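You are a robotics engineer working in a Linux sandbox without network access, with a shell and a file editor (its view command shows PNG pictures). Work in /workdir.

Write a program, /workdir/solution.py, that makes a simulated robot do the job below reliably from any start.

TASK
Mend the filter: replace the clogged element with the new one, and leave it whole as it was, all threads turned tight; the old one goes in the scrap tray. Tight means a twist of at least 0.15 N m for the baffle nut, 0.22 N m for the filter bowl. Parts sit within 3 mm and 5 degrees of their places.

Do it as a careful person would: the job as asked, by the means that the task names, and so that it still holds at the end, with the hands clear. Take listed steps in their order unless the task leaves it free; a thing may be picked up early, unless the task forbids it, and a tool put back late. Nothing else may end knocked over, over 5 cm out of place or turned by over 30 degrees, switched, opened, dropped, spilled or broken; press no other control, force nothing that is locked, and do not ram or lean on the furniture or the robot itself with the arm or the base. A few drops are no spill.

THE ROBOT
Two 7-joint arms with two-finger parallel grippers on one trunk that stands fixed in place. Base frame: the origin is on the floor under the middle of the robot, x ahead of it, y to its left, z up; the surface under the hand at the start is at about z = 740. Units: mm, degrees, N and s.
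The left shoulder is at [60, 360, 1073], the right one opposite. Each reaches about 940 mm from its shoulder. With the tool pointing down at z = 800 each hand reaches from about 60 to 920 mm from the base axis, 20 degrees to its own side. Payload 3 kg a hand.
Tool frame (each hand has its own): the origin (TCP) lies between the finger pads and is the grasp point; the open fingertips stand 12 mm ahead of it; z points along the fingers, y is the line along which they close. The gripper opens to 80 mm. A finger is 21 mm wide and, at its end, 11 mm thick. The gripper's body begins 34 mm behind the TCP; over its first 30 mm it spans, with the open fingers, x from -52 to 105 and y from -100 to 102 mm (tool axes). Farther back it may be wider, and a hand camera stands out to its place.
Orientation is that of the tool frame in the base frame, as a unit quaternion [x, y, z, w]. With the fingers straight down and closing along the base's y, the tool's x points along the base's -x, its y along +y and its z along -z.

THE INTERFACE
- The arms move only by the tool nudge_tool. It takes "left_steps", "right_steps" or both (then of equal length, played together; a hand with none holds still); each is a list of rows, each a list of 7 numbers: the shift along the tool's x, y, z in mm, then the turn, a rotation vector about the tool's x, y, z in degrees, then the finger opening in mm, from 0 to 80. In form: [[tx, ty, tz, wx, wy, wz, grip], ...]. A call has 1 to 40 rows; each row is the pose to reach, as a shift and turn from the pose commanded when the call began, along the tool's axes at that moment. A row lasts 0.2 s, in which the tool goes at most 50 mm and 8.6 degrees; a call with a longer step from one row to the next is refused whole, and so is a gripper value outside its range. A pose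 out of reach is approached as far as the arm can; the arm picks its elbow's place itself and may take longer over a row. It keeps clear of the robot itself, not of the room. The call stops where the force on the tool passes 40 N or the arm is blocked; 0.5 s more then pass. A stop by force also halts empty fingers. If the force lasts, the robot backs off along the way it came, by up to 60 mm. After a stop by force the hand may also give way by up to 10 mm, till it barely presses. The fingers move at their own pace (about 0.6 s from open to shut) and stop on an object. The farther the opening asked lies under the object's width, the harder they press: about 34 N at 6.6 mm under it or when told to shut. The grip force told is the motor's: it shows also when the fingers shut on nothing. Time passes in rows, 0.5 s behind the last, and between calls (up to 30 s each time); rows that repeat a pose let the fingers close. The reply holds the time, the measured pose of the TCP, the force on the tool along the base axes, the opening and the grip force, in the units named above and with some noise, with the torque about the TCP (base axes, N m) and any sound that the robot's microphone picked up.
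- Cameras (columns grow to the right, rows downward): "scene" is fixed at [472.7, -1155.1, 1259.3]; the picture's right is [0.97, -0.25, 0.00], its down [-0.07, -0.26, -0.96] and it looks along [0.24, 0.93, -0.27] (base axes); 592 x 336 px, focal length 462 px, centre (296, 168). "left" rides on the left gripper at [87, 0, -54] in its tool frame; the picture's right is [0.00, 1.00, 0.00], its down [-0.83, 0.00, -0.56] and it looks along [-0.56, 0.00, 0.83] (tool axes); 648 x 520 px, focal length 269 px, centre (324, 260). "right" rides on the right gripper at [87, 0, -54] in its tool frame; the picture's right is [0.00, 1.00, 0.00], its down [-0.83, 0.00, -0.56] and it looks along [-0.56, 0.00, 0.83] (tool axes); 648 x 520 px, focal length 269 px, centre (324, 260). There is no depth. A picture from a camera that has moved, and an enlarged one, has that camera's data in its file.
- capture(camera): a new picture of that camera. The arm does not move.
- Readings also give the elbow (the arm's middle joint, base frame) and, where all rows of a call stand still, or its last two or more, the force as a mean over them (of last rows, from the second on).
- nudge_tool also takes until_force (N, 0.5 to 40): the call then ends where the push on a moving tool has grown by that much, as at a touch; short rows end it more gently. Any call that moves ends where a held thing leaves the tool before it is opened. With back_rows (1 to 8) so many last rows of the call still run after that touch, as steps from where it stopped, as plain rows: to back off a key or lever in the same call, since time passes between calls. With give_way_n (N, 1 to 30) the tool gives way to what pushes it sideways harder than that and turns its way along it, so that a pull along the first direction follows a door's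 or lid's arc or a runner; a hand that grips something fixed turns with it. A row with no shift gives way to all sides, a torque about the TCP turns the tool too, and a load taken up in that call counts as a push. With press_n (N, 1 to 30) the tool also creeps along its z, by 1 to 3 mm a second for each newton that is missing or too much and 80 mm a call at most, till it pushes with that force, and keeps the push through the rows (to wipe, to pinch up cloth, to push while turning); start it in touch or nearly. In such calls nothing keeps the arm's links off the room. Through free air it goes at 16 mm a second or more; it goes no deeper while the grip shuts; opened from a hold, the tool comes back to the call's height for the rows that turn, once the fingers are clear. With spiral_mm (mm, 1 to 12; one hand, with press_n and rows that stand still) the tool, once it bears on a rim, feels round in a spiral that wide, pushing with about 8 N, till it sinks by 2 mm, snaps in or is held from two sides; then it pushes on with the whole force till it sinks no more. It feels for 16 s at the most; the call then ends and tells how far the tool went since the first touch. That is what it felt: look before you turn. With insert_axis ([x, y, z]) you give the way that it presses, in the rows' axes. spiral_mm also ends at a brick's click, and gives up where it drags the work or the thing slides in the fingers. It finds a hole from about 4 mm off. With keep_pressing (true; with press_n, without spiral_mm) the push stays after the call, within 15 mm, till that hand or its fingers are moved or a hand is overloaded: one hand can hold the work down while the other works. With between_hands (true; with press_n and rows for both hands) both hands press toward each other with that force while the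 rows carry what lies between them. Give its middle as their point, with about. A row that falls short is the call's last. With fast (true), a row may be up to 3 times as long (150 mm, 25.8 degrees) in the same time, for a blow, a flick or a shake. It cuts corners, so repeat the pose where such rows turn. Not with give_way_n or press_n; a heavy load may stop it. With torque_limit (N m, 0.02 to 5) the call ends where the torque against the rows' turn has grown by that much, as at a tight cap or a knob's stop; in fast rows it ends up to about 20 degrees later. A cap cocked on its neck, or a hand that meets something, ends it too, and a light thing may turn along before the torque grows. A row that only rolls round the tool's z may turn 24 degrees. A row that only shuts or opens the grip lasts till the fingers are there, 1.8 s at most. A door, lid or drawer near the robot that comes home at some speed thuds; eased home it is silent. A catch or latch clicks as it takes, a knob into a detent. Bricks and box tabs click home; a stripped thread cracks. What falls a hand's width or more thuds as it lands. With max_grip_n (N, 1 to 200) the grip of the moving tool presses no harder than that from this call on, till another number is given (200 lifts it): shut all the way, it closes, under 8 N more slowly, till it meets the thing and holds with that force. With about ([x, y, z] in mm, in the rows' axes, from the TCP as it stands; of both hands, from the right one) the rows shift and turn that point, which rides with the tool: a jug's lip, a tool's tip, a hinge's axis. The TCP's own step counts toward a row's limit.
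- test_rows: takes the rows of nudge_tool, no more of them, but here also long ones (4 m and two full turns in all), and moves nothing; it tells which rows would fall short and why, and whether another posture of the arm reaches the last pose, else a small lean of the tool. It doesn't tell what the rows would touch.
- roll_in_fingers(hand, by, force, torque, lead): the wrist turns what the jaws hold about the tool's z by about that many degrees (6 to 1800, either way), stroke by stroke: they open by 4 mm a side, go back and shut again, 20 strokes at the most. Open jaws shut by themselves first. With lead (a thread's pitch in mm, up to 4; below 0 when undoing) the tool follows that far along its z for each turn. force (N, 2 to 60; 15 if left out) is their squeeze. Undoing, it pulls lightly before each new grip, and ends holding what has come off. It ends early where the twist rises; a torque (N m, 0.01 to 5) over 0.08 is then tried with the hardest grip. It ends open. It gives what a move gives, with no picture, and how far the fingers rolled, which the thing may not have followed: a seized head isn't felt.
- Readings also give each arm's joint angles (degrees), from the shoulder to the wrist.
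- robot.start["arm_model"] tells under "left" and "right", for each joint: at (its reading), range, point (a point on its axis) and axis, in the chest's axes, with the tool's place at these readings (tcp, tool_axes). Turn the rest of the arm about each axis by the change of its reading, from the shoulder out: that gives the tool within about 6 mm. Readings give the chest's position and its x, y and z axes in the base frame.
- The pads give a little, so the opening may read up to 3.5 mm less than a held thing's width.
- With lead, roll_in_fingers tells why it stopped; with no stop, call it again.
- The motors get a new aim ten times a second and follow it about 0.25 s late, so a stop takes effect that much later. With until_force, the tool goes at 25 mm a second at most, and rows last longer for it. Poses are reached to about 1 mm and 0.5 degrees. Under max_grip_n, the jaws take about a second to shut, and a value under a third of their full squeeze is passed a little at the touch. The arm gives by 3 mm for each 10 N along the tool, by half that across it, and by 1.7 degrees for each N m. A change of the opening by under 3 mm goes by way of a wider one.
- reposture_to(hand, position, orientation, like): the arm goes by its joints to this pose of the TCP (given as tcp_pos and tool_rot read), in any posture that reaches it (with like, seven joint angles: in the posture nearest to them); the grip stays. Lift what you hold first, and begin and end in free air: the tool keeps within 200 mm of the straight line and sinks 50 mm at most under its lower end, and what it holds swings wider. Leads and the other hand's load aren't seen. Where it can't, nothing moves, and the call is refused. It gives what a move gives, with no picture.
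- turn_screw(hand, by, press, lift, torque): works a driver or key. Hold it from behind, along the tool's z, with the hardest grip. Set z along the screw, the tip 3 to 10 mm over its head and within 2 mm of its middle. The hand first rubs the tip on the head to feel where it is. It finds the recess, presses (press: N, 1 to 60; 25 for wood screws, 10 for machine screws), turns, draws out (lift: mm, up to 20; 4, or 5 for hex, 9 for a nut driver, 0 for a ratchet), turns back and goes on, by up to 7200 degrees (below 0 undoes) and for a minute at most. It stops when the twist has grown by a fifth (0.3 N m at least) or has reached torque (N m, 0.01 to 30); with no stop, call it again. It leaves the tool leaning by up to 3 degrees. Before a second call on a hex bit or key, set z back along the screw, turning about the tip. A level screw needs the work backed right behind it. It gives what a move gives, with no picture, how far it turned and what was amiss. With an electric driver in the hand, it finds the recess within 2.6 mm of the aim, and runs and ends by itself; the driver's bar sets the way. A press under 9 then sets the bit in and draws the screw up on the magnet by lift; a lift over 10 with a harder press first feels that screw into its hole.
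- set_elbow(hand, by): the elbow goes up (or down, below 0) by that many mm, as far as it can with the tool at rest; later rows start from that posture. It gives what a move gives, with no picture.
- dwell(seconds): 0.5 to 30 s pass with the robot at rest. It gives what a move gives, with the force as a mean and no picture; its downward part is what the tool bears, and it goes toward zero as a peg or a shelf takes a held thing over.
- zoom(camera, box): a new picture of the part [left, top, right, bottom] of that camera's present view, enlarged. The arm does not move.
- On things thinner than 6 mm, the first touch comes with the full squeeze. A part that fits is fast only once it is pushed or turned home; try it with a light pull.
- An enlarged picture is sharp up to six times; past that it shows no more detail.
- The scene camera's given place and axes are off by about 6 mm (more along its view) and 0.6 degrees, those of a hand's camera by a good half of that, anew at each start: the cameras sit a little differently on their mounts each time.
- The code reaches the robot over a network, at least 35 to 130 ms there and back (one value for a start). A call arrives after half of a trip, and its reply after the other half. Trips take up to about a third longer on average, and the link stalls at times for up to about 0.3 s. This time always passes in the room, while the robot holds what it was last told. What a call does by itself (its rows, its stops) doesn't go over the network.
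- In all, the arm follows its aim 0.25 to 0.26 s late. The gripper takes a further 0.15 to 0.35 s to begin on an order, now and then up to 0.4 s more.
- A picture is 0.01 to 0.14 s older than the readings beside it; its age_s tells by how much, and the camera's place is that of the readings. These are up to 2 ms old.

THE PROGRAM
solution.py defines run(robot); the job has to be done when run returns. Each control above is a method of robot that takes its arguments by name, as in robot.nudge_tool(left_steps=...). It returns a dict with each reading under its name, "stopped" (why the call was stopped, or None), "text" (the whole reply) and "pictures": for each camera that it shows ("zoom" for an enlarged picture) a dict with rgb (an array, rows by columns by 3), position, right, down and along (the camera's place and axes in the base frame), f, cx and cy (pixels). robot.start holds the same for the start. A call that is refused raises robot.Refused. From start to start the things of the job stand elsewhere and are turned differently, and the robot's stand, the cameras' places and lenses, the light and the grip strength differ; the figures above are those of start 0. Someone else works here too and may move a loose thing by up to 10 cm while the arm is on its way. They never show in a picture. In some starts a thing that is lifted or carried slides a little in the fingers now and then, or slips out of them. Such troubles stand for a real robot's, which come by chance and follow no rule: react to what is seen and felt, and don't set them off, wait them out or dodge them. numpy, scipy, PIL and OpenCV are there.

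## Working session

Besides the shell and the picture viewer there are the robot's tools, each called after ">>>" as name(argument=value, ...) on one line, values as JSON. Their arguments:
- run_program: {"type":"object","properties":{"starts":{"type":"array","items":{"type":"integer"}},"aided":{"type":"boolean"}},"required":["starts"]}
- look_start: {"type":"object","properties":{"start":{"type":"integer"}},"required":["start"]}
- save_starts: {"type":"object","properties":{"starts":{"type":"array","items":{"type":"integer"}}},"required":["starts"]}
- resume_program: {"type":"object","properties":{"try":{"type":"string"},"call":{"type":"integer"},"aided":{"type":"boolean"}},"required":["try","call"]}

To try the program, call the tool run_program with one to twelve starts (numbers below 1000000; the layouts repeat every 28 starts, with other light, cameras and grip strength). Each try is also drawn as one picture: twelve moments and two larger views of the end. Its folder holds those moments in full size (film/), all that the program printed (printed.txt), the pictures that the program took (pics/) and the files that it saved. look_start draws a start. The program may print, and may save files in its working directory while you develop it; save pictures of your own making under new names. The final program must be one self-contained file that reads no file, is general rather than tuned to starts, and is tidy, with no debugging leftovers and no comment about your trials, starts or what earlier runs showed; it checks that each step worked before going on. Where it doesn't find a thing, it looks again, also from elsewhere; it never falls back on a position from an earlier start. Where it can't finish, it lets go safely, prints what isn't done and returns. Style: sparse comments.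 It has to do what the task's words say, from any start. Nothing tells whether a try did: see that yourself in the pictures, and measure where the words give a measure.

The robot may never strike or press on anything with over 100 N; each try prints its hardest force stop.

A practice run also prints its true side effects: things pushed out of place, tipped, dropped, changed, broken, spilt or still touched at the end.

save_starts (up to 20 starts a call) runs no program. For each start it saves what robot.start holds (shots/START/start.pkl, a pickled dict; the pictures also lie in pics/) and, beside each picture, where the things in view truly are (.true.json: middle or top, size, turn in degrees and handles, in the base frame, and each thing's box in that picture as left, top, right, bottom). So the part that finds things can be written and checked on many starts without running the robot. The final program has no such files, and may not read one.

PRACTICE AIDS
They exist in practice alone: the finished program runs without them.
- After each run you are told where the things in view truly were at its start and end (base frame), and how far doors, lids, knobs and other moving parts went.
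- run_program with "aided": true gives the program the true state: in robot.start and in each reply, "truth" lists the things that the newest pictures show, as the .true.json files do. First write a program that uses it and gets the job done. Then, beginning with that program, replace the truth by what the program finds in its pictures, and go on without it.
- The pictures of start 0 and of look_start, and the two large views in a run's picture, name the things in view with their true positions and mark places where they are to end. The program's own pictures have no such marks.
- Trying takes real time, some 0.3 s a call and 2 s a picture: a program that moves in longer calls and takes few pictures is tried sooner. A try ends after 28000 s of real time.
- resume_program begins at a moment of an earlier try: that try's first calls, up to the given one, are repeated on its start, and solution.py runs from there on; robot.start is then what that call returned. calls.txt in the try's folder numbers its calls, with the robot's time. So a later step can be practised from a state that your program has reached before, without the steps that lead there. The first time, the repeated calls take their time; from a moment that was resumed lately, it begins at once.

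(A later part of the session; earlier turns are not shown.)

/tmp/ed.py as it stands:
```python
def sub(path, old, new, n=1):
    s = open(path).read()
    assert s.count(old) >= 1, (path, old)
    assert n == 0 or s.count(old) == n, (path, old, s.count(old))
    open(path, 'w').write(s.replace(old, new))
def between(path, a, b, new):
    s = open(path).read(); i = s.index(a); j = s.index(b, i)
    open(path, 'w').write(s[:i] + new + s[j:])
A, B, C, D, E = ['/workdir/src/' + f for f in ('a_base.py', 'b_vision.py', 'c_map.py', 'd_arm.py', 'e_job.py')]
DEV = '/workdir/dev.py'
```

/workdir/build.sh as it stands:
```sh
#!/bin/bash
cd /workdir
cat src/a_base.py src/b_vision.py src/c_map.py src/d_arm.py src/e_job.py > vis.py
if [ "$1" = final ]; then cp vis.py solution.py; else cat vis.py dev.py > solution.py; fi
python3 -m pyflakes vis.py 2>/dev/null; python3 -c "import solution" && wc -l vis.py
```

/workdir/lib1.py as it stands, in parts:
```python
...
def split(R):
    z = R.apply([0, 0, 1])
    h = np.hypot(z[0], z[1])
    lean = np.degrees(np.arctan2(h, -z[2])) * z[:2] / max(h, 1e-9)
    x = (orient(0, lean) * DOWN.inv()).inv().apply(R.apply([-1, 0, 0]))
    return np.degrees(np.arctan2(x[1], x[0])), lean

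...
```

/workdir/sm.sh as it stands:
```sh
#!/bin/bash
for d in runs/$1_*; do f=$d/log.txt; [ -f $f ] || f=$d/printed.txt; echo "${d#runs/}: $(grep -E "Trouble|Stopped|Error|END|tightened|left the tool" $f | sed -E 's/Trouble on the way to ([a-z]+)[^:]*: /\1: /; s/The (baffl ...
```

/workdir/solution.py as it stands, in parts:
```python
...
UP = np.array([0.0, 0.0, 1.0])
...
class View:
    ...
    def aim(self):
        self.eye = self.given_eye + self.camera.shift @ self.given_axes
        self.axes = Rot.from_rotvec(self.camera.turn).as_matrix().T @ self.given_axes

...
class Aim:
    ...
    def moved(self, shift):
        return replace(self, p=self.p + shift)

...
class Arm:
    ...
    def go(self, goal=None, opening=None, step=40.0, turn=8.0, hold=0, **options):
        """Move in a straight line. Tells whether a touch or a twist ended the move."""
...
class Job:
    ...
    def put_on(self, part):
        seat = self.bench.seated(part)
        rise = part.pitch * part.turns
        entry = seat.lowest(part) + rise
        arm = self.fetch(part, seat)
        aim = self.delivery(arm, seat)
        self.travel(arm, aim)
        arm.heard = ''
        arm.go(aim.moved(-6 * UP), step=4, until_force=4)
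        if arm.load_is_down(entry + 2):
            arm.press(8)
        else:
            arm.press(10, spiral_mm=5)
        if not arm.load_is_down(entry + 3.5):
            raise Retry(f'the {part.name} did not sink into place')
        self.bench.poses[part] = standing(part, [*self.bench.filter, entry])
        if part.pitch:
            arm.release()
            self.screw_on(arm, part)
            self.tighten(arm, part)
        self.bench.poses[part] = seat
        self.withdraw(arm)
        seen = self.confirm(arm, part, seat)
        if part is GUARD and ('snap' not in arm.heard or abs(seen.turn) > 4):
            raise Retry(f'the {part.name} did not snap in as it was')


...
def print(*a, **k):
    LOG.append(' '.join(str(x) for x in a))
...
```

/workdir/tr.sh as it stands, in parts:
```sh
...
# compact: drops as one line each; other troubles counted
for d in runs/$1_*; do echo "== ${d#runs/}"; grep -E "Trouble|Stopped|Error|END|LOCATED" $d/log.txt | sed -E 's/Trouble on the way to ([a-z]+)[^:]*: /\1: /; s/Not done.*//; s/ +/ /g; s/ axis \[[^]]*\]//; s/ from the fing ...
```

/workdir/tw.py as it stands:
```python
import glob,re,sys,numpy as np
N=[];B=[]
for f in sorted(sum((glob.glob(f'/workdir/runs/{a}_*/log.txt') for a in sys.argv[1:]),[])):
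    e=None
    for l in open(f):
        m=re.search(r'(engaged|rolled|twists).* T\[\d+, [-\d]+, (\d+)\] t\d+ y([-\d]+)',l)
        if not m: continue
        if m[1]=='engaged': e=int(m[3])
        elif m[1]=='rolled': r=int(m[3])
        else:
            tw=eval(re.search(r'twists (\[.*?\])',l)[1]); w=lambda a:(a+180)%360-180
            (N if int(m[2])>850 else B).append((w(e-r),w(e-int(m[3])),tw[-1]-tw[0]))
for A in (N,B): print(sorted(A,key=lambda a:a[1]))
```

```bash
cd /workdir && ./sm.sh 044; for s in 3004 4014 4058 4025 4028 4081; do echo "== $s: $(grep -E "examine|confirm" runs/044_start$s/log.txt | sed -E 's/ +t[0-9]+ (e|c)[a-z]+ [a-z]+ ([a-z]+) .*-> .* (s-?[0-9.]+) T.*/\1\2 \3/' | tr '\n' ' ')"; done; grep -n -B6 -A6 -iE "force on the tool passed|too much|40 N|force" runs/044_start4058/log.txt | cut -c1-200 | head -50; python3 tw.py 044
```

```text
044_start3004: nut 0.18 bowl 0.30 END t 1263.8 elbows [365. 405.  41.  42.] 
044_start4014: nut 0.31 bowl 0.30 END t 1405.3 elbows [361. 423.  40.  43.] 
044_start4025: nut 0.21 bowl 0.32 fit: the fingers shut to 5 mm, which is not bowl guard. END t 1308.8 elbows [364. 386.  40.  45.] 
044_start4028: nut 0.27 bowl 0.31 END t 1243.0 elbows [364. 372.  41.  43.] 
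044_start4058: nut 0.22 bowl 0.32 END t 1162.3 elbows [361. 407.  40.  42.] 
044_start4081: nut 0.21 bowl 0.33 END t 1281.4 elbows [362. 383.  41.  44.] 
== 3004: eelement s0.86 cguard s0.53 cguard s0.82 cbowl s0.97 cbowl s0.80 cnut s0.80 cnut s1.00 celement s0.78 celement s0.64 celement s0.64 celement s0.35 cnut s0.97 cnut s0.96 cbowl s0.96 cbowl s0.95 cguard s0.93 cguard s0.67 eelement s0.82 
== 4014: eelement s0.88 cguard s0.68 cguard s0.87 cbowl s0.99 cbowl s0.97 cnut s0.81 cnut s1.00 celement s0.85 celement s0.66 celement s0.57 celement s0.51 cnut s0.90 cnut s0.94 cbowl s0.99 cbowl s0.99 cguard s0.89 cguard s0.69 eelement s0.84 
== 4058: eelement s0.91 cguard s0.70 cguard s0.91 cbowl s0.97 cbowl s1.00 cnut s0.87 cnut s0.94 celement s0.93 celement s0.50 celement s0.90 celement s0.58 cnut s0.94 cnut s0.95 cbowl s1.00 cbowl s0.97 cguard s0.93 cguard s0.68 eelement s0.75 
== 4025: eelement s0.91 cguard s0.65 cguard s0.87 cbowl s0.88 cbowl s0.80 cnut s0.92 cnut s0.98 celement s0.99 celement s0.90 celement s0.92 celement s0.56 cnut s0.98 cnut s0.96 cbowl s0.98 cbowl s0.90 cguard s0.91 eguard s0.99 cguard s0.91 cguard s0.66 eelement s0.97 
== 4028: eelement s0.93 cguard s0.72 cguard s0.98 cbowl s0.82 cbowl s0.78 cnut s0.89 cnut s1.00 celement s0.98 celement s0.81 celement s0.91 celement s0.52 cnut s1.00 cnut s0.96 cbowl s0.95 cbowl s0.86 cguard s0.96 cguard s0.72 eelement s0.91 
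== 4081: eelement s0.91 cguard s0.69 cguard s0.79 cbowl s0.87 cbowl s0.79 cnut s0.88 cnut s0.97 celement s0.94 celement s0.71 celement s0.80 celement s0.47 cnut s0.98 cnut s0.99 cbowl s0.97 cbowl s0.91 cguard s0.92 cguard s0.53 eelement s0.94 
56-  twists [0.0, -9, 1, 3, 2, 12, 13, 22, 14.0, 22.0] T[730, -90, 852] t0 y-143
57-  t908 confirm baffle nut [729.  -89.7 851.5] -> [729.3 -89.6 851.5] t0 s0.95 T[730, -90, 852] t0 y-143 
58-Done: fit the baffle nut.
59-  t908 #353 plan filter bowl right [ 655.2 -317.6  811. ] yaw 135 [0. 0.] h71 o69 -> [729.  -89.7 847. ] goal
60-  t914 confirm filter bowl [ 655.2 -317.6  791. ] -> [ 655.2 -318.1  791. ] t0 s1.00 T[654, -318, 791] t0 y-120 
61-  t923 deliver [728.9 -89.6 866.9] yaw 135 [-0.  0.]
62:   t937 r [729.9, -90.5, 874.2] w46.0 F[0, 0, 1] row 22: the force on the tool passed its limit at 40 N (the readings are from after the stop) 
63-  engaged T[730, -90, 854] t0 y-119
64-   t1023 r [729.8, -91.2, 865.0] w69.7 F[0, 0, 0] the twist at the wrist rose to the torque asked for ['fingers rolled: 1056.0']
65-  rolled T[730, -90, 848] t0 y-115
66-The filter bowl is tightened to 0.32 N m.
67-  twists [0.0, 39, 33.0] T[730, -90, 848] t0 y-115
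68-  t1093 confirm filter bowl [729.  -89.7 847. ] -> [730.5 -90.4 847. ] t0 s0.97 T[730, -90, 848] t0 y-115 
[(11, 27, 22.0), (10, 28, 21.0), (7, 28, 21.0), (8, 30, 26.0), (12, 32, 13.0), (10, 35, 31.0)]
[(-4, -4, 33.0), (-3, -2, 33.0), (-2, -1, 30.0), (-1, 0, 31.0), (0, 1, 32.0), (0, 1, 31.0)]
```

```bash
cd /workdir && cat > /tmp/p3.py <<'E'
import sys; sys.path.insert(0,'/tmp')
from ed import *
sub(E, "arm.go(aim.moved(-6 * UP), step=4, until_force=4)", "arm.go(aim.moved(-6 * UP), step=2.5, until_force=4)")
E
python3 /tmp/p3.py && ./build.sh final && awk 'length>120' solution.py; cp -r src src_v5; python3 -c "print([(s,s%28) for s in range(5001,5013)])"
```

```text
1386 vis.py
[(5001, 17), (5002, 18), (5003, 19), (5004, 20), (5005, 21), (5006, 22), (5007, 23), (5008, 24), (5009, 25), (5010, 26), (5011, 27), (5012, 0)]
```

>>> run_program(starts=[5001,5002,5003,5004,5005,5006,5007,5008,5009,5010,5011,5012])

```text
start 5001: the program ran to its end; ended at 1707 s after 859 calls; force stops 0; side effects: none; picture: runs/045_start5001/film.png
truly, at the start (base frame, mm): new element middle [784.0, -246.0, 758.0], turned -23.0 degrees; baffle nut middle [730.0, 10.0, 852.0], turned -90.0 degrees; filter bowl middle [730.0, 10.0, 847.0], turned -90.0 degrees; bowl guard middle [730.0, 10.0, 834.0], turned -90.0 degrees; clogged element middle [730.0, 10.0, 824.0], turned -90.0 degrees; flt scrap top [869.0, -66.0, 744.0], turned 5.0 degrees; front cap middle [689.0, -385.0, 766.0], turned -90.0 degrees; black barrel middle [802.0, -373.0, 809.0], turned 0.0 degrees; buffer ring middle [695.0, -455.0, 766.0], turned 0.0 degrees; barrel board middle [740.0, -410.0, 752.0], turned -90.0 degrees; piston rod middle [802.0, -452.0, 843.0], turned 0.0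 degrees; spares block middle [820.0, -170.0, 751.0], turned -90.0 degrees; rear cap middle [693.0, -580.0, 837.0], turned -90.0 degrees
truly, at the end (base frame, mm): new element middle [730.0, 9.0, 824.0], turned 37.0 degrees; baffle nut middle [730.0, 10.0, 852.0], turned -110.0 degrees; filter bowl middle [730.0, 10.0, 848.0], turned -68.0 degrees; bowl guard middle [730.0, 10.0, 834.0], turned -90.0 degrees; clogged element middle [868.0, -66.0, 762.0], turned -60.0 degrees; flt scrap top [869.0, -66.0, 744.0], turned 5.0 degrees; front cap middle [689.0, -385.0, 766.0], turned -90.0 degrees; buffer ring middle [695.0, -455.0, 766.0], turned 0.0 degrees; black barrel middle [802.0, -373.0, 809.0], turned 0.0 degrees; barrel board middle [740.0, -410.0, 752.0], turned -90.0 degrees; rear cap middle [693.0, -580.0, 837.0], turned -90.0 degrees; piston rod middle [802.0, -452.0, 843.0], turned 0.0 degrees
Done: find the filter and the new element.
Done: take off the bowl guard.
Done: take off the filter bowl.
Done: take off the baffle nut.
Done: put the clogged element in the scrap tray.
Done: fit the new element.
Trouble on the way to fit the baffle nut: the baffle nut slipped from the fingers.
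The baffle nut is tightened to 0.21 N m.
Done: fit the baffle nut.
The filter bowl is tightened to 0.30 N m.
Done: fit the filter bowl.
Trouble on the way to fit the bowl guard: the bowl guard did not snap in as it was.
Done: fit the bowl guard.
Done: see that the clogged element is still in the tray.

start 5002: the program ran to its end; ended at 1382 s after 628 calls; force stops 0; side effects: none; picture: runs/045_start5002/film.png
truly, at the start (base frame, mm): new element middle [803.0, -263.0, 758.0], turned 34.0 degrees; baffle nut middle [730.0, 10.0, 852.0], turned -90.0 degrees; filter bowl middle [730.0, 10.0, 847.0], turned -90.0 degrees; bowl guard middle [730.0, 10.0, 834.0], turned -90.0 degrees; clogged element middle [730.0, 10.0, 824.0], turned -90.0 degrees; flt scrap top [830.0, 200.0, 744.0], turned -90.0 degrees; scrap tray middle [830.0, 200.0, 755.0], turned -90.0 degrees; front cap middle [689.0, -385.0, 766.0], turned -90.0 degrees
truly, at the end (base frame, mm): new element middle [731.0, 10.0, 824.0], turned 107.0 degrees; baffle nut middle [730.0, 10.0, 852.0], turned -105.0 degrees; filter bowl middle [730.0, 10.0, 848.0], turned -60.0 degrees; bowl guard middle [730.0, 10.0, 834.0], turned -91.0 degrees; clogged element middle [829.0, 199.0, 762.0], turned -78.0 degrees; flt scrap top [830.0, 200.0, 744.0], turned -90.0 degrees; front cap middle [689.0, -385.0, 766.0], turned -90.0 degrees; buffer ring middle [695.0, -455.0, 766.0], turned 0.0 degrees; black barrel middle [802.0, -373.0, 809.0], turned 0.0 degrees; barrel board middle [740.0, -410.0, 752.0], turned -90.0 degrees; rear cap middle [693.0, -580.0, 837.0], turned -90.0 degrees; piston rod middle [802.0, -452.0, 843.0], turned 0.0 degrees
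Done: find the filter and the new element.
Done: take off the bowl guard.
Done: take off the filter bowl.
Done: take off the baffle nut.
Done: put the clogged element in the scrap tray.
Done: fit the new element.
Trouble on the way to fit the baffle nut: the baffle nut slipped from the fingers.
The baffle nut is tightened to 0.25 N m.
Done: fit the baffle nut.
The filter bowl is tightened to 0.35 N m.
Done: fit the filter bowl.
Done: fit the bowl guard.
Done: see that the clogged element is still in the tray.

start 5003: the program ran to its end; ended at 1427 s after 632 calls; force stops 0; side effects: none; picture: runs/045_start5003/film.png
truly, at the start (base frame, mm): new element middle [708.0, 105.0, 758.0], turned 164.0 degrees; baffle nut middle [730.0, 10.0, 852.0], turned -90.0 degrees; filter bowl middle [730.0, 10.0, 847.0], turned -90.0 degrees; bowl guard middle [730.0, 10.0, 834.0], turned -90.0 degrees; clogged element middle [730.0, 10.0, 824.0], turned -90.0 degrees; flt scrap top [830.0, -36.0, 744.0], turned -93.0 degrees; black barrel middle [802.0, -373.0, 809.0], turned 0.0 degrees; front cap middle [689.0, -385.0, 766.0], turned -90.0 degrees; spares block middle [820.0, -170.0, 751.0], turned -90.0 degrees; piston rod middle [802.0, -452.0, 843.0], turned 0.0 degrees
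truly, at the end (base frame, mm): new element middle [731.0, 10.0, 824.0], turned 176.0 degrees; baffle nut middle [730.0, 10.0, 852.0], turned -66.0 degrees; filter bowl middle [730.0, 10.0, 847.0], turned -38.0 degrees; bowl guard middle [730.0, 10.0, 834.0], turned -91.0 degrees; clogged element middle [838.0, -37.0, 762.0], turned 72.0 degrees; flt scrap top [831.0, -36.0, 744.0], turned -93.0 degrees; front cap middle [689.0, -385.0, 766.0], turned -90.0 degrees; buffer ring middle [695.0, -455.0, 766.0], turned 0.0 degrees; black barrel middle [802.0, -373.0, 809.0], turned 0.0 degrees; barrel board middle [740.0, -410.0, 752.0], turned -90.0 degrees; rear cap middle [693.0, -580.0, 837.0], turned -90.0 degrees; piston rod middle [802.0, -452.0, 843.0], turned 0.0 degrees
Done: find the filter and the new element.
Done: take off the bowl guard.
Done: take off the filter bowl.
Done: take off the baffle nut.
Done: put the clogged element in the scrap tray.
Done: fit the new element.
The baffle nut is tightened to 0.25 N m.
Done: fit the baffle nut.
The filter bowl is tightened to 0.33 N m.
Done: fit the filter bowl.
Done: fit the bowl guard.
Done: see that the clogged element is still in the tray.

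start 5004: the program ran to its end; ended at 1263 s after 548 calls; force stops 0; side effects: none; picture: runs/045_start5004/film.png
truly, at the start (base frame, mm): new element middle [685.0, -62.0, 758.0], turned -23.0 degrees; baffle nut middle [730.0, -140.0, 852.0], turned -90.0 degrees; filter bowl middle [730.0, -140.0, 847.0], turned -90.0 degrees; bowl guard middle [730.0, -140.0, 834.0], turned -90.0 degrees; clogged element middle [730.0, -140.0, 824.0], turned -90.0 degrees; flt scrap top [830.0, 50.0, 744.0], turned -90.0 degrees; spares block middle [820.0, -320.0, 751.0], turned -90.0 degrees; black barrel middle [802.0, -523.0, 809.0], turned 0.0 degrees; front cap middle [689.0, -535.0, 766.0], turned -90.0 degrees
truly, at the end (base frame, mm): new element middle [730.0, -139.0, 824.0], turned -9.0 degrees; filter bowl middle [730.0, -140.0, 848.0], turned -54.0 degrees; bowl guard middle [730.0, -140.0, 834.0], turned -89.0 degrees; clogged element middle [829.0, 54.0, 762.0], turned -105.0 degrees; flt scrap top [830.0, 50.0, 744.0], turned -90.0 degrees; front cap middle [689.0, -535.0, 766.0], turned -90.0 degrees
Done: find the filter and the new element.
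Done: take off the bowl guard.
Done: take off the filter bowl.
Done: take off the baffle nut.
Done: put the clogged element in the scrap tray.
Done: fit the new element.
The baffle nut is tightened to 0.23 N m.
Done: fit the baffle nut.
The filter bowl is tightened to 0.29 N m.
Done: fit the filter bowl.
Done: fit the bowl guard.
Done: see that the clogged element is still in the tray.

start 5005: the program ran to its end; ended at 1357 s after 593 calls; force stops 0; side effects: none; picture: runs/045_start5005/film.png
truly, at the start (base frame, mm): new element middle [789.0, -64.0, 758.0], turned -96.0 degrees; baffle nut middle [730.0, 10.0, 852.0], turned -90.0 degrees; filter bowl middle [730.0, 10.0, 847.0], turned -90.0 degrees; bowl guard middle [730.0, 10.0, 834.0], turned -90.0 degrees; clogged element middle [730.0, 10.0, 824.0], turned -90.0 degrees; flt scrap top [830.0, 200.0, 744.0], turned -90.0 degrees; black barrel middle [802.0, -373.0, 809.0], turned 0.0 degrees; front cap middle [689.0, -385.0, 766.0], turned -90.0 degrees; piston rod middle [802.0, -452.0, 843.0], turned 0.0 degrees; buffer ring middle [695.0, -455.0, 766.0], turned 0.0 degrees; barrel board middle [740.0, -410.0, 752.0], turned -90.0 degrees; spares block middle [820.0, -170.0, 751.0], turned -90.0 degrees
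truly, at the end (base frame, mm): new element middle [730.0, 11.0, 824.0], turned -97.0 degrees; baffle nut middle [730.0, 10.0, 852.0], turned -112.0 degrees; filter bowl middle [730.0, 10.0, 848.0], turned -22.0 degrees; bowl guard middle [730.0, 10.0, 834.0], turned -92.0 degrees; clogged element middle [831.0, 199.0, 762.0], turned -88.0 degrees; flt scrap top [830.0, 200.0, 744.0], turned -90.0 degrees; front cap middle [689.0, -385.0, 766.0], turned -90.0 degrees; buffer ring middle [695.0, -455.0, 766.0], turned 0.0 degrees; black barrel middle [802.0, -373.0, 809.0], turned 0.0 degrees; barrel board middle [740.0, -410.0, 752.0], turned -90.0 degrees; rear cap middle [693.0, -580.0, 837.0], turned -90.0 degrees; piston rod middle [802.0, -452.0, 843.0], turned 0.0 degrees
Done: find the filter and the new element.
Done: take off the bowl guard.
Done: take off the filter bowl.
Done: take off the baffle nut.
Done: put the clogged element in the scrap tray.
Done: fit the new element.
The baffle nut is tightened to 0.25 N m.
Done: fit the baffle nut.
The filter bowl is tightened to 0.33 N m.
Done: fit the filter bowl.
Done: fit the bowl guard.
Done: see that the clogged element is still in the tray.

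start 5006: the program ran to its end; ended at 1427 s after 704 calls; force stops 0; side effects: none; picture: runs/045_start5006/film.png
truly, at the start (base frame, mm): new element middle [802.0, -72.0, 758.0], turned 136.0 degrees; baffle nut middle [730.0, -90.0, 852.0], turned -90.0 degrees; filter bowl middle [730.0, -90.0, 847.0], turned -90.0 degrees; bowl guard middle [730.0, -90.0, 834.0], turned -90.0 degrees; clogged element middle [730.0, -90.0, 824.0], turned -90.0 degrees; flt scrap top [830.0, 100.0, 744.0], turned -90.0 degrees; front cap middle [689.0, -485.0, 766.0], turned -90.0 degrees; black barrel middle [802.0, -473.0, 809.0], turned 0.0 degrees; spares block middle [820.0, -270.0, 751.0], turned -90.0 degrees; barrel board middle [740.0, -510.0, 752.0], turned -90.0 degrees; buffer ring middle [695.0, -555.0, 766.0], turned 0.0 degrees; piston rod middle [802.0, -552.0, 843.0], turned 0.0 degrees
truly, at the end (base frame, mm): new element middle [731.0, -90.0, 824.0], turned 141.0 degrees; baffle nut middle [730.0, -90.0, 852.0], turned -111.0 degrees; filter bowl middle [730.0, -90.0, 848.0], turned -75.0 degrees; bowl guard middle [730.0, -90.0, 834.0], turned -90.0 degrees; clogged element middle [831.0, 98.0, 762.0], turned -90.0 degrees; flt scrap top [830.0, 100.0, 744.0], turned -90.0 degrees; front cap middle [689.0, -485.0, 766.0], turned -90.0 degrees; buffer ring middle [695.0, -555.0, 766.0], turned 0.0 degrees; black barrel middle [802.0, -473.0, 809.0], turned 0.0 degrees; barrel board middle [740.0, -510.0, 752.0], turned -90.0 degrees
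Done: find the filter and the new element.
Done: take off the bowl guard.
Done: take off the filter bowl.
Done: take off the baffle nut.
Done: put the clogged element in the scrap tray.
Done: fit the new element.
The baffle nut is tightened to 0.25 N m.
Done: fit the baffle nut.
The filter bowl is tightened to 0.29 N m.
Done: fit the filter bowl.
Done: fit the bowl guard.
Done: see that the clogged element is still in the tray.

start 5007: the program ran to its end; ended at 1311 s after 572 calls; force stops 0; side effects: none; picture: runs/045_start5007/film.png
truly, at the start (base frame, mm): new element middle [802.0, -124.0, 758.0], turned 155.0 degrees; baffle nut middle [730.0, -90.0, 852.0], turned -90.0 degrees; filter bowl middle [730.0, -90.0, 847.0], turned -90.0 degrees; bowl guard middle [730.0, -90.0, 834.0], turned -90.0 degrees; clogged element middle [730.0, -90.0, 824.0], turned -90.0 degrees; flt scrap top [830.0, 100.0, 744.0], turned -90.0 degrees; scrap tray middle [830.0, 100.0, 755.0], turned -90.0 degrees
truly, at the end (base frame, mm): new element middle [730.0, -90.0, 824.0], turned 155.0 degrees; baffle nut middle [730.0, -90.0, 852.0], turned -144.0 degrees; filter bowl middle [730.0, -90.0, 847.0], turned -61.0 degrees; bowl guard middle [730.0, -90.0, 834.0], turned -90.0 degrees; clogged element middle [829.0, 102.0, 762.0], turned -88.0 degrees; flt scrap top [830.0, 100.0, 744.0], turned -90.0 degrees; front cap middle [689.0, -485.0, 766.0], turned -90.0 degrees; buffer ring middle [695.0, -555.0, 766.0], turned 0.0 degrees; black barrel middle [802.0, -473.0, 809.0], turned 0.0 degrees; barrel board middle [740.0, -510.0, 752.0], turned -90.0 degrees
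Done: find the filter and the new element.
Trouble on the way to take off the bowl guard: the bowl guard slipped from the fingers.
Done: take off the bowl guard.
Done: take off the filter bowl.
Done: take off the baffle nut.
Done: put the clogged element in the scrap tray.
Done: fit the new element.
The baffle nut is tightened to 0.25 N m.
Done: fit the baffle nut.
The filter bowl is tightened to 0.34 N m.
Done: fit the filter bowl.
Done: fit the bowl guard.
Done: see that the clogged element is still in the tray.

start 5008: the program ran to its end; ended at 1244 s after 516 calls; force stops 0; side effects: none; picture: runs/045_start5008/film.png
truly, at the start (base frame, mm): new element middle [720.0, -127.0, 758.0], turned -61.0 degrees; baffle nut middle [730.0, 10.0, 852.0], turned -90.0 degrees; filter bowl middle [730.0, 10.0, 847.0], turned -90.0 degrees; bowl guard middle [730.0, 10.0, 834.0], turned -90.0 degrees; clogged element middle [730.0, 10.0, 824.0], turned -90.0 degrees; flt scrap top [830.0, 200.0, 744.0], turned -90.0 degrees; black barrel middle [802.0, -373.0, 809.0], turned 0.0 degrees; front cap middle [689.0, -385.0, 766.0], turned -90.0 degrees; piston rod middle [802.0, -452.0, 843.0], turned 0.0 degrees; buffer ring middle [695.0, -455.0, 766.0], turned 0.0 degrees; barrel board middle [740.0, -410.0, 752.0], turned -90.0 degrees
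truly, at the end (base frame, mm): new element middle [729.0, 10.0, 824.0], turned -61.0 degrees; baffle nut middle [730.0, 10.0, 852.0], turned -126.0 degrees; filter bowl middle [730.0, 10.0, 848.0], turned -104.0 degrees; bowl guard middle [730.0, 10.0, 834.0], turned -90.0 degrees; clogged element middle [830.0, 198.0, 762.0], turned -89.0 degrees; flt scrap top [830.0, 200.0, 744.0], turned -90.0 degrees; front cap middle [689.0, -385.0, 766.0], turned -90.0 degrees; buffer ring middle [695.0, -455.0, 766.0], turned 0.0 degrees; black barrel middle [802.0, -373.0, 809.0], turned 0.0 degrees; barrel board middle [740.0, -410.0, 752.0], turned -90.0 degrees; rear cap middle [693.0, -580.0, 837.0], turned -90.0 degrees; piston rod middle [802.0, -452.0, 843.0], turned 0.0 degrees
Done: find the filter and the new element.
Done: take off the bowl guard.
Done: take off the filter bowl.
Done: take off the baffle nut.
Done: put the clogged element in the scrap tray.
Done: fit the new element.
The baffle nut is tightened to 0.26 N m.
Done: fit the baffle nut.
The filter bowl is tightened to 0.32 N m.
Done: fit the filter bowl.
Done: fit the bowl guard.
Done: see that the clogged element is still in the tray.

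start 5009: the program ran to its end; ended at 1284 s after 543 calls; force stops 0; side effects: none; picture: runs/045_start5009/film.png
truly, at the start (base frame, mm): new element middle [823.0, -296.0, 758.0], turned 160.0 degrees; baffle nut middle [730.0, -40.0, 852.0], turned -90.0 degrees; filter bowl middle [730.0, -40.0, 847.0], turned -90.0 degrees; bowl guard middle [730.0, -40.0, 834.0], turned -90.0 degrees; clogged element middle [730.0, -40.0, 824.0], turned -90.0 degrees; flt scrap top [830.0, 150.0, 744.0], turned -90.0 degrees; front cap middle [689.0, -435.0, 766.0], turned -90.0 degrees; black barrel middle [802.0, -423.0, 809.0], turned 0.0 degrees; buffer ring middle [695.0, -505.0, 766.0], turned 0.0 degrees; piston rod middle [802.0, -502.0, 843.0], turned 0.0 degrees; barrel board middle [740.0, -460.0, 752.0], turned -90.0 degrees
truly, at the end (base frame, mm): new element middle [729.0, -40.0, 824.0], turned 161.0 degrees; baffle nut middle [730.0, -40.0, 852.0], turned -111.0 degrees; filter bowl middle [730.0, -40.0, 848.0], turned -57.0 degrees; bowl guard middle [730.0, -40.0, 834.0], turned -91.0 degrees; clogged element middle [832.0, 149.0, 762.0], turned -90.0 degrees; flt scrap top [830.0, 150.0, 744.0], turned -90.0 degrees; front cap middle [689.0, -435.0, 766.0], turned -90.0 degrees; buffer ring middle [695.0, -505.0, 766.0], turned 0.0 degrees; black barrel middle [802.0, -423.0, 809.0], turned 0.0 degrees; barrel board middle [740.0, -460.0, 752.0], turned -90.0 degrees
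Done: find the filter and the new element.
Done: take off the bowl guard.
Done: take off the filter bowl.
Done: take off the baffle nut.
Done: put the clogged element in the scrap tray.
Done: fit the new element.
The baffle nut is tightened to 0.25 N m.
Done: fit the baffle nut.
The filter bowl is tightened to 0.35 N m.
Done: fit the filter bowl.
Done: fit the bowl guard.
Done: see that the clogged element is still in the tray.

start 5010: the program ran to its end; ended at 1222 s after 511 calls; force stops 0; side effects: none; picture: runs/045_start5010/film.png
truly, at the start (base frame, mm): new element middle [731.0, -207.0, 772.0], turned -38.0 degrees; baffle nut middle [730.0, -90.0, 852.0], turned -90.0 degrees; filter bowl middle [730.0, -90.0, 847.0], turned -90.0 degrees; bowl guard middle [730.0, -90.0, 834.0], turned -90.0 degrees; clogged element middle [730.0, -90.0, 824.0], turned -90.0 degrees; flt scrap top [830.0, 100.0, 744.0], turned -90.0 degrees; front cap middle [689.0, -485.0, 766.0], turned -90.0 degrees; black barrel middle [802.0, -473.0, 809.0], turned 0.0 degrees; spares block middle [754.0, -233.0, 751.0], turned -113.0 degrees; buffer ring middle [695.0, -555.0, 766.0], turned 0.0 degrees; barrel board middle [740.0, -510.0, 752.0], turned -90.0 degrees; piston rod middle [802.0, -552.0, 843.0], turned 0.0 degrees; scrap tray middle [830.0, 100.0, 755.0], turned -90.0 degrees
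truly, at the end (base frame, mm): new element middle [731.0, -91.0, 824.0], turned -38.0 degrees; baffle nut middle [730.0, -90.0, 852.0], turned -139.0 degrees; filter bowl middle [730.0, -90.0, 847.0], turned -121.0 degrees; bowl guard middle [730.0, -90.0, 834.0], turned -88.0 degrees; clogged element middle [831.0, 101.0, 762.0], turned -89.0 degrees; flt scrap top [830.0, 100.0, 744.0], turned -90.0 degrees; front cap middle [689.0, -485.0, 766.0], turned -90.0 degrees; buffer ring middle [695.0, -555.0, 766.0], turned 0.0 degrees; black barrel middle [802.0, -473.0, 809.0], turned 0.0 degrees; barrel board middle [740.0, -510.0, 752.0], turned -90.0 degrees
Done: find the filter and the new element.
Done: take off the bowl guard.
Done: take off the filter bowl.
Done: take off the baffle nut.
Done: put the clogged element in the scrap tray.
Done: fit the new element.
The baffle nut is tightened to 0.22 N m.
Done: fit the baffle nut.
The filter bowl is tightened to 0.52 N m.
Done: fit the filter bowl.
Done: fit the bowl guard.
Done: see that the clogged element is still in the tray.

start 5011: the program ran to its end; ended at 1378 s after 574 calls; force stops 0; side effects: none; picture: runs/045_start5011/film.png
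truly, at the start (base frame, mm): new element middle [830.0, -171.0, 758.0], turned -128.0 degrees; baffle nut middle [730.0, -90.0, 852.0], turned -90.0 degrees; filter bowl middle [730.0, -90.0, 847.0], turned -90.0 degrees; bowl guard middle [730.0, -90.0, 834.0], turned -90.0 degrees; clogged element middle [730.0, -90.0, 824.0], turned -90.0 degrees; flt scrap top [830.0, 100.0, 744.0], turned -90.0 degrees; front cap middle [689.0, -485.0, 766.0], turned -90.0 degrees; black barrel middle [802.0, -473.0, 809.0], turned 0.0 degrees; buffer ring middle [695.0, -555.0, 766.0], turned 0.0 degrees; spares block middle [820.0, -270.0, 751.0], turned -90.0 degrees; barrel board middle [740.0, -510.0, 752.0], turned -90.0 degrees; piston rod middle [802.0, -552.0, 843.0], turned 0.0 degrees
truly, at the end (base frame, mm): new element middle [730.0, -89.0, 824.0], turned -114.0 degrees; baffle nut middle [730.0, -90.0, 852.0], turned -112.0 degrees; filter bowl middle [730.0, -90.0, 847.0], turned -76.0 degrees; bowl guard middle [730.0, -90.0, 834.0], turned -89.0 degrees; clogged element middle [829.0, 100.0, 762.0], turned -89.0 degrees; flt scrap top [830.0, 100.0, 744.0], turned -90.0 degrees; front cap middle [689.0, -485.0, 766.0], turned -90.0 degrees; buffer ring middle [695.0, -555.0, 766.0], turned 0.0 degrees; black barrel middle [802.0, -473.0, 809.0], turned 0.0 degrees; barrel board middle [740.0, -510.0, 752.0], turned -90.0 degrees
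Done: find the filter and the new element.
Done: take off the bowl guard.
Done: take off the filter bowl.
Done: take off the baffle nut.
Done: put the clogged element in the scrap tray.
Done: fit the new element.
The baffle nut is tightened to 0.22 N m.
Done: fit the baffle nut.
The filter bowl is tightened to 0.32 N m.
Done: fit the filter bowl.
Done: fit the bowl guard.
Done: see that the clogged element is still in the tray.

start 5012: the program ran to its end; ended at 1511 s after 696 calls; force stops 0; side effects: none; picture: runs/045_start5012/film.png
truly, at the start (base frame, mm): new element middle [690.0, -162.0, 764.0], turned -51.0 degrees; baffle nut middle [730.0, -90.0, 852.0], turned -90.0 degrees; filter bowl middle [730.0, -90.0, 847.0], turned -90.0 degrees; bowl guard middle [730.0, -90.0, 834.0], turned -90.0 degrees; clogged element middle [730.0, -90.0, 824.0], turned -90.0 degrees; flt scrap top [830.0, 100.0, 744.0], turned -90.0 degrees; scrap tray middle [830.0, 100.0, 755.0], turned -90.0 degrees; spares block middle [674.0, -205.0, 751.0], turned -130.0 degrees
truly, at the end (base frame, mm): new element middle [730.0, -89.0, 824.0], turned -68.0 degrees; baffle nut middle [730.0, -90.0, 852.0], turned -112.0 degrees; filter bowl middle [730.0, -90.0, 847.0], turned -75.0 degrees; bowl guard middle [730.0, -90.0, 834.0], turned -87.0 degrees; clogged element middle [829.0, 99.0, 762.0], turned -88.0 degrees; flt scrap top [830.0, 100.0, 744.0], turned -90.0 degrees; front cap middle [689.0, -485.0, 766.0], turned -90.0 degrees; spares block middle [672.0, -206.0, 751.0], turned -128.0 degrees; buffer ring middle [695.0, -555.0, 766.0], turned 0.0 degrees; black barrel middle [802.0, -473.0, 809.0], turned 0.0 degrees
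Done: find the filter and the new element.
Done: take off the bowl guard.
Done: take off the filter bowl.
Done: take off the baffle nut.
Done: put the clogged element in the scrap tray.
Done: fit the new element.
Trouble on the way to fit the baffle nut: the baffle nut slipped from the fingers.
The baffle nut is tightened to 0.23 N m.
Done: fit the baffle nut.
The filter bowl is tightened to 0.26 N m.
Done: fit the filter bowl.
Trouble on the way to fit the bowl guard: the bowl guard slipped from the fingers.
Trouble on the way to fit the bowl guard: the bowl guard did not snap in as it was.
Trouble on the way to fit the bowl guard: the bowl guard did not snap in as it was.
Done: fit the bowl guard.
Done: see that the clogged element is still in the tray.
```

View /workdir/runs/045_start5012/film.png

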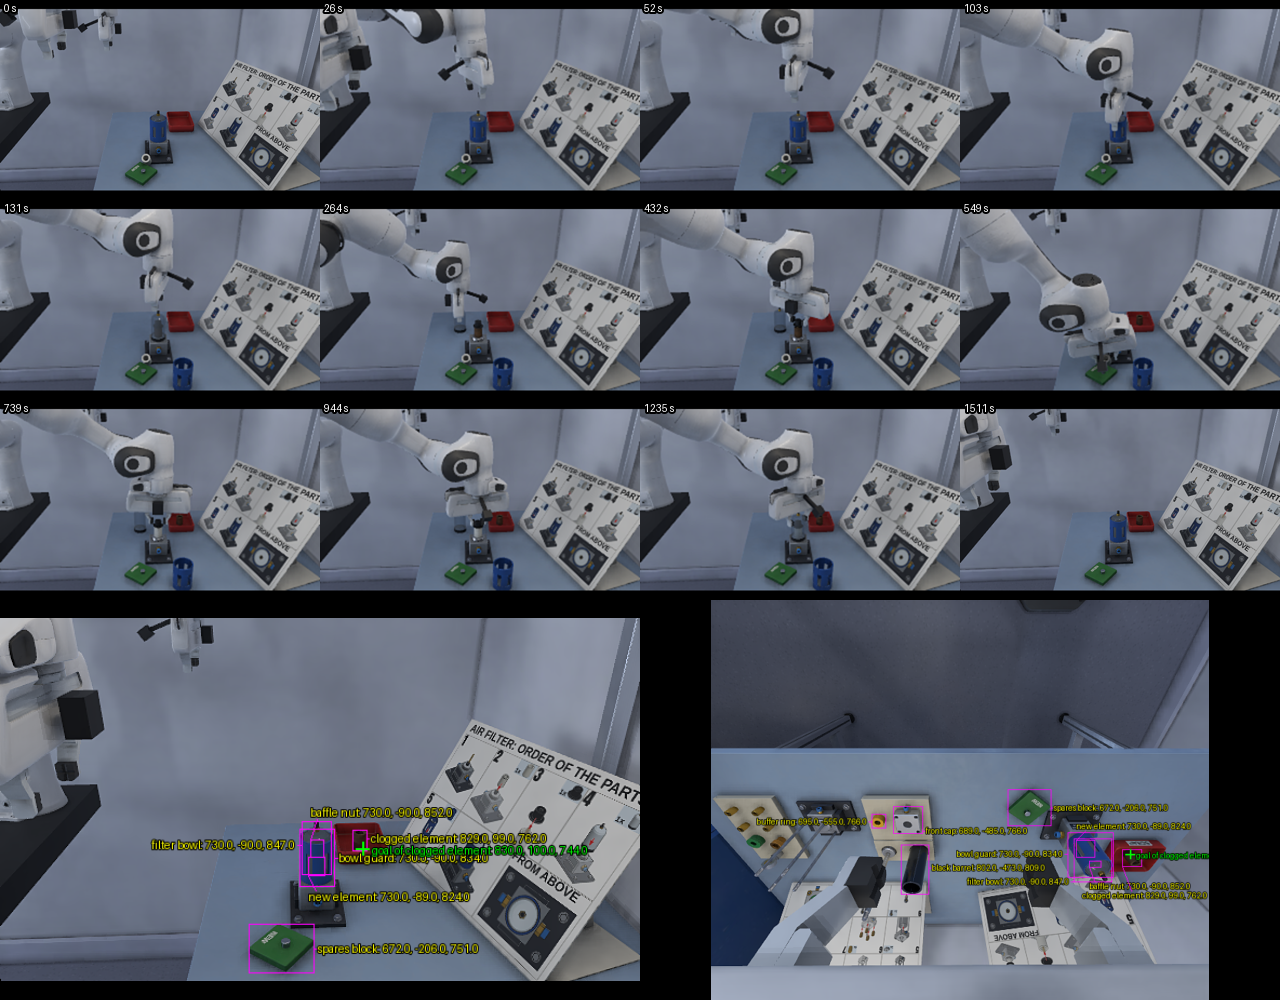

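```bash
cd /workdir && python3 - <<'E'
import glob
from PIL import Image
def sheet(d,out,sel):
    fs=sorted(glob.glob(d+'/pics/*_zoom.png'),key=lambda f:int(f.split('/')[-1].split('_')[0]))
    fs=fs[sel]; W=Image.new('RGB',(8*200,160*((len(fs)+7)//8)))
    from PIL import ImageDraw
    for i,f in enumerate(fs):
        W.paste(Image.open(f).convert('RGB').resize((200,160)),(i%8*200,i//8*160)); ImageDraw.Draw(W).text((i%8*200+2,i//8*160+2),f.split('/')[-1][:4],fill=(255,0,0))
    return W
a=sheet('runs/045_start5004',0,slice(-16,None)); b=sheet('runs/045_start5012',0,slice(-32,None))
W=Image.new('RGB',(1600,a.height+b.height+10)); W.paste(a,(0,0)); W.paste(b,(0,a.height+10)); W.save('/tmp/r6.png')
E
```

```text
(no output)
```

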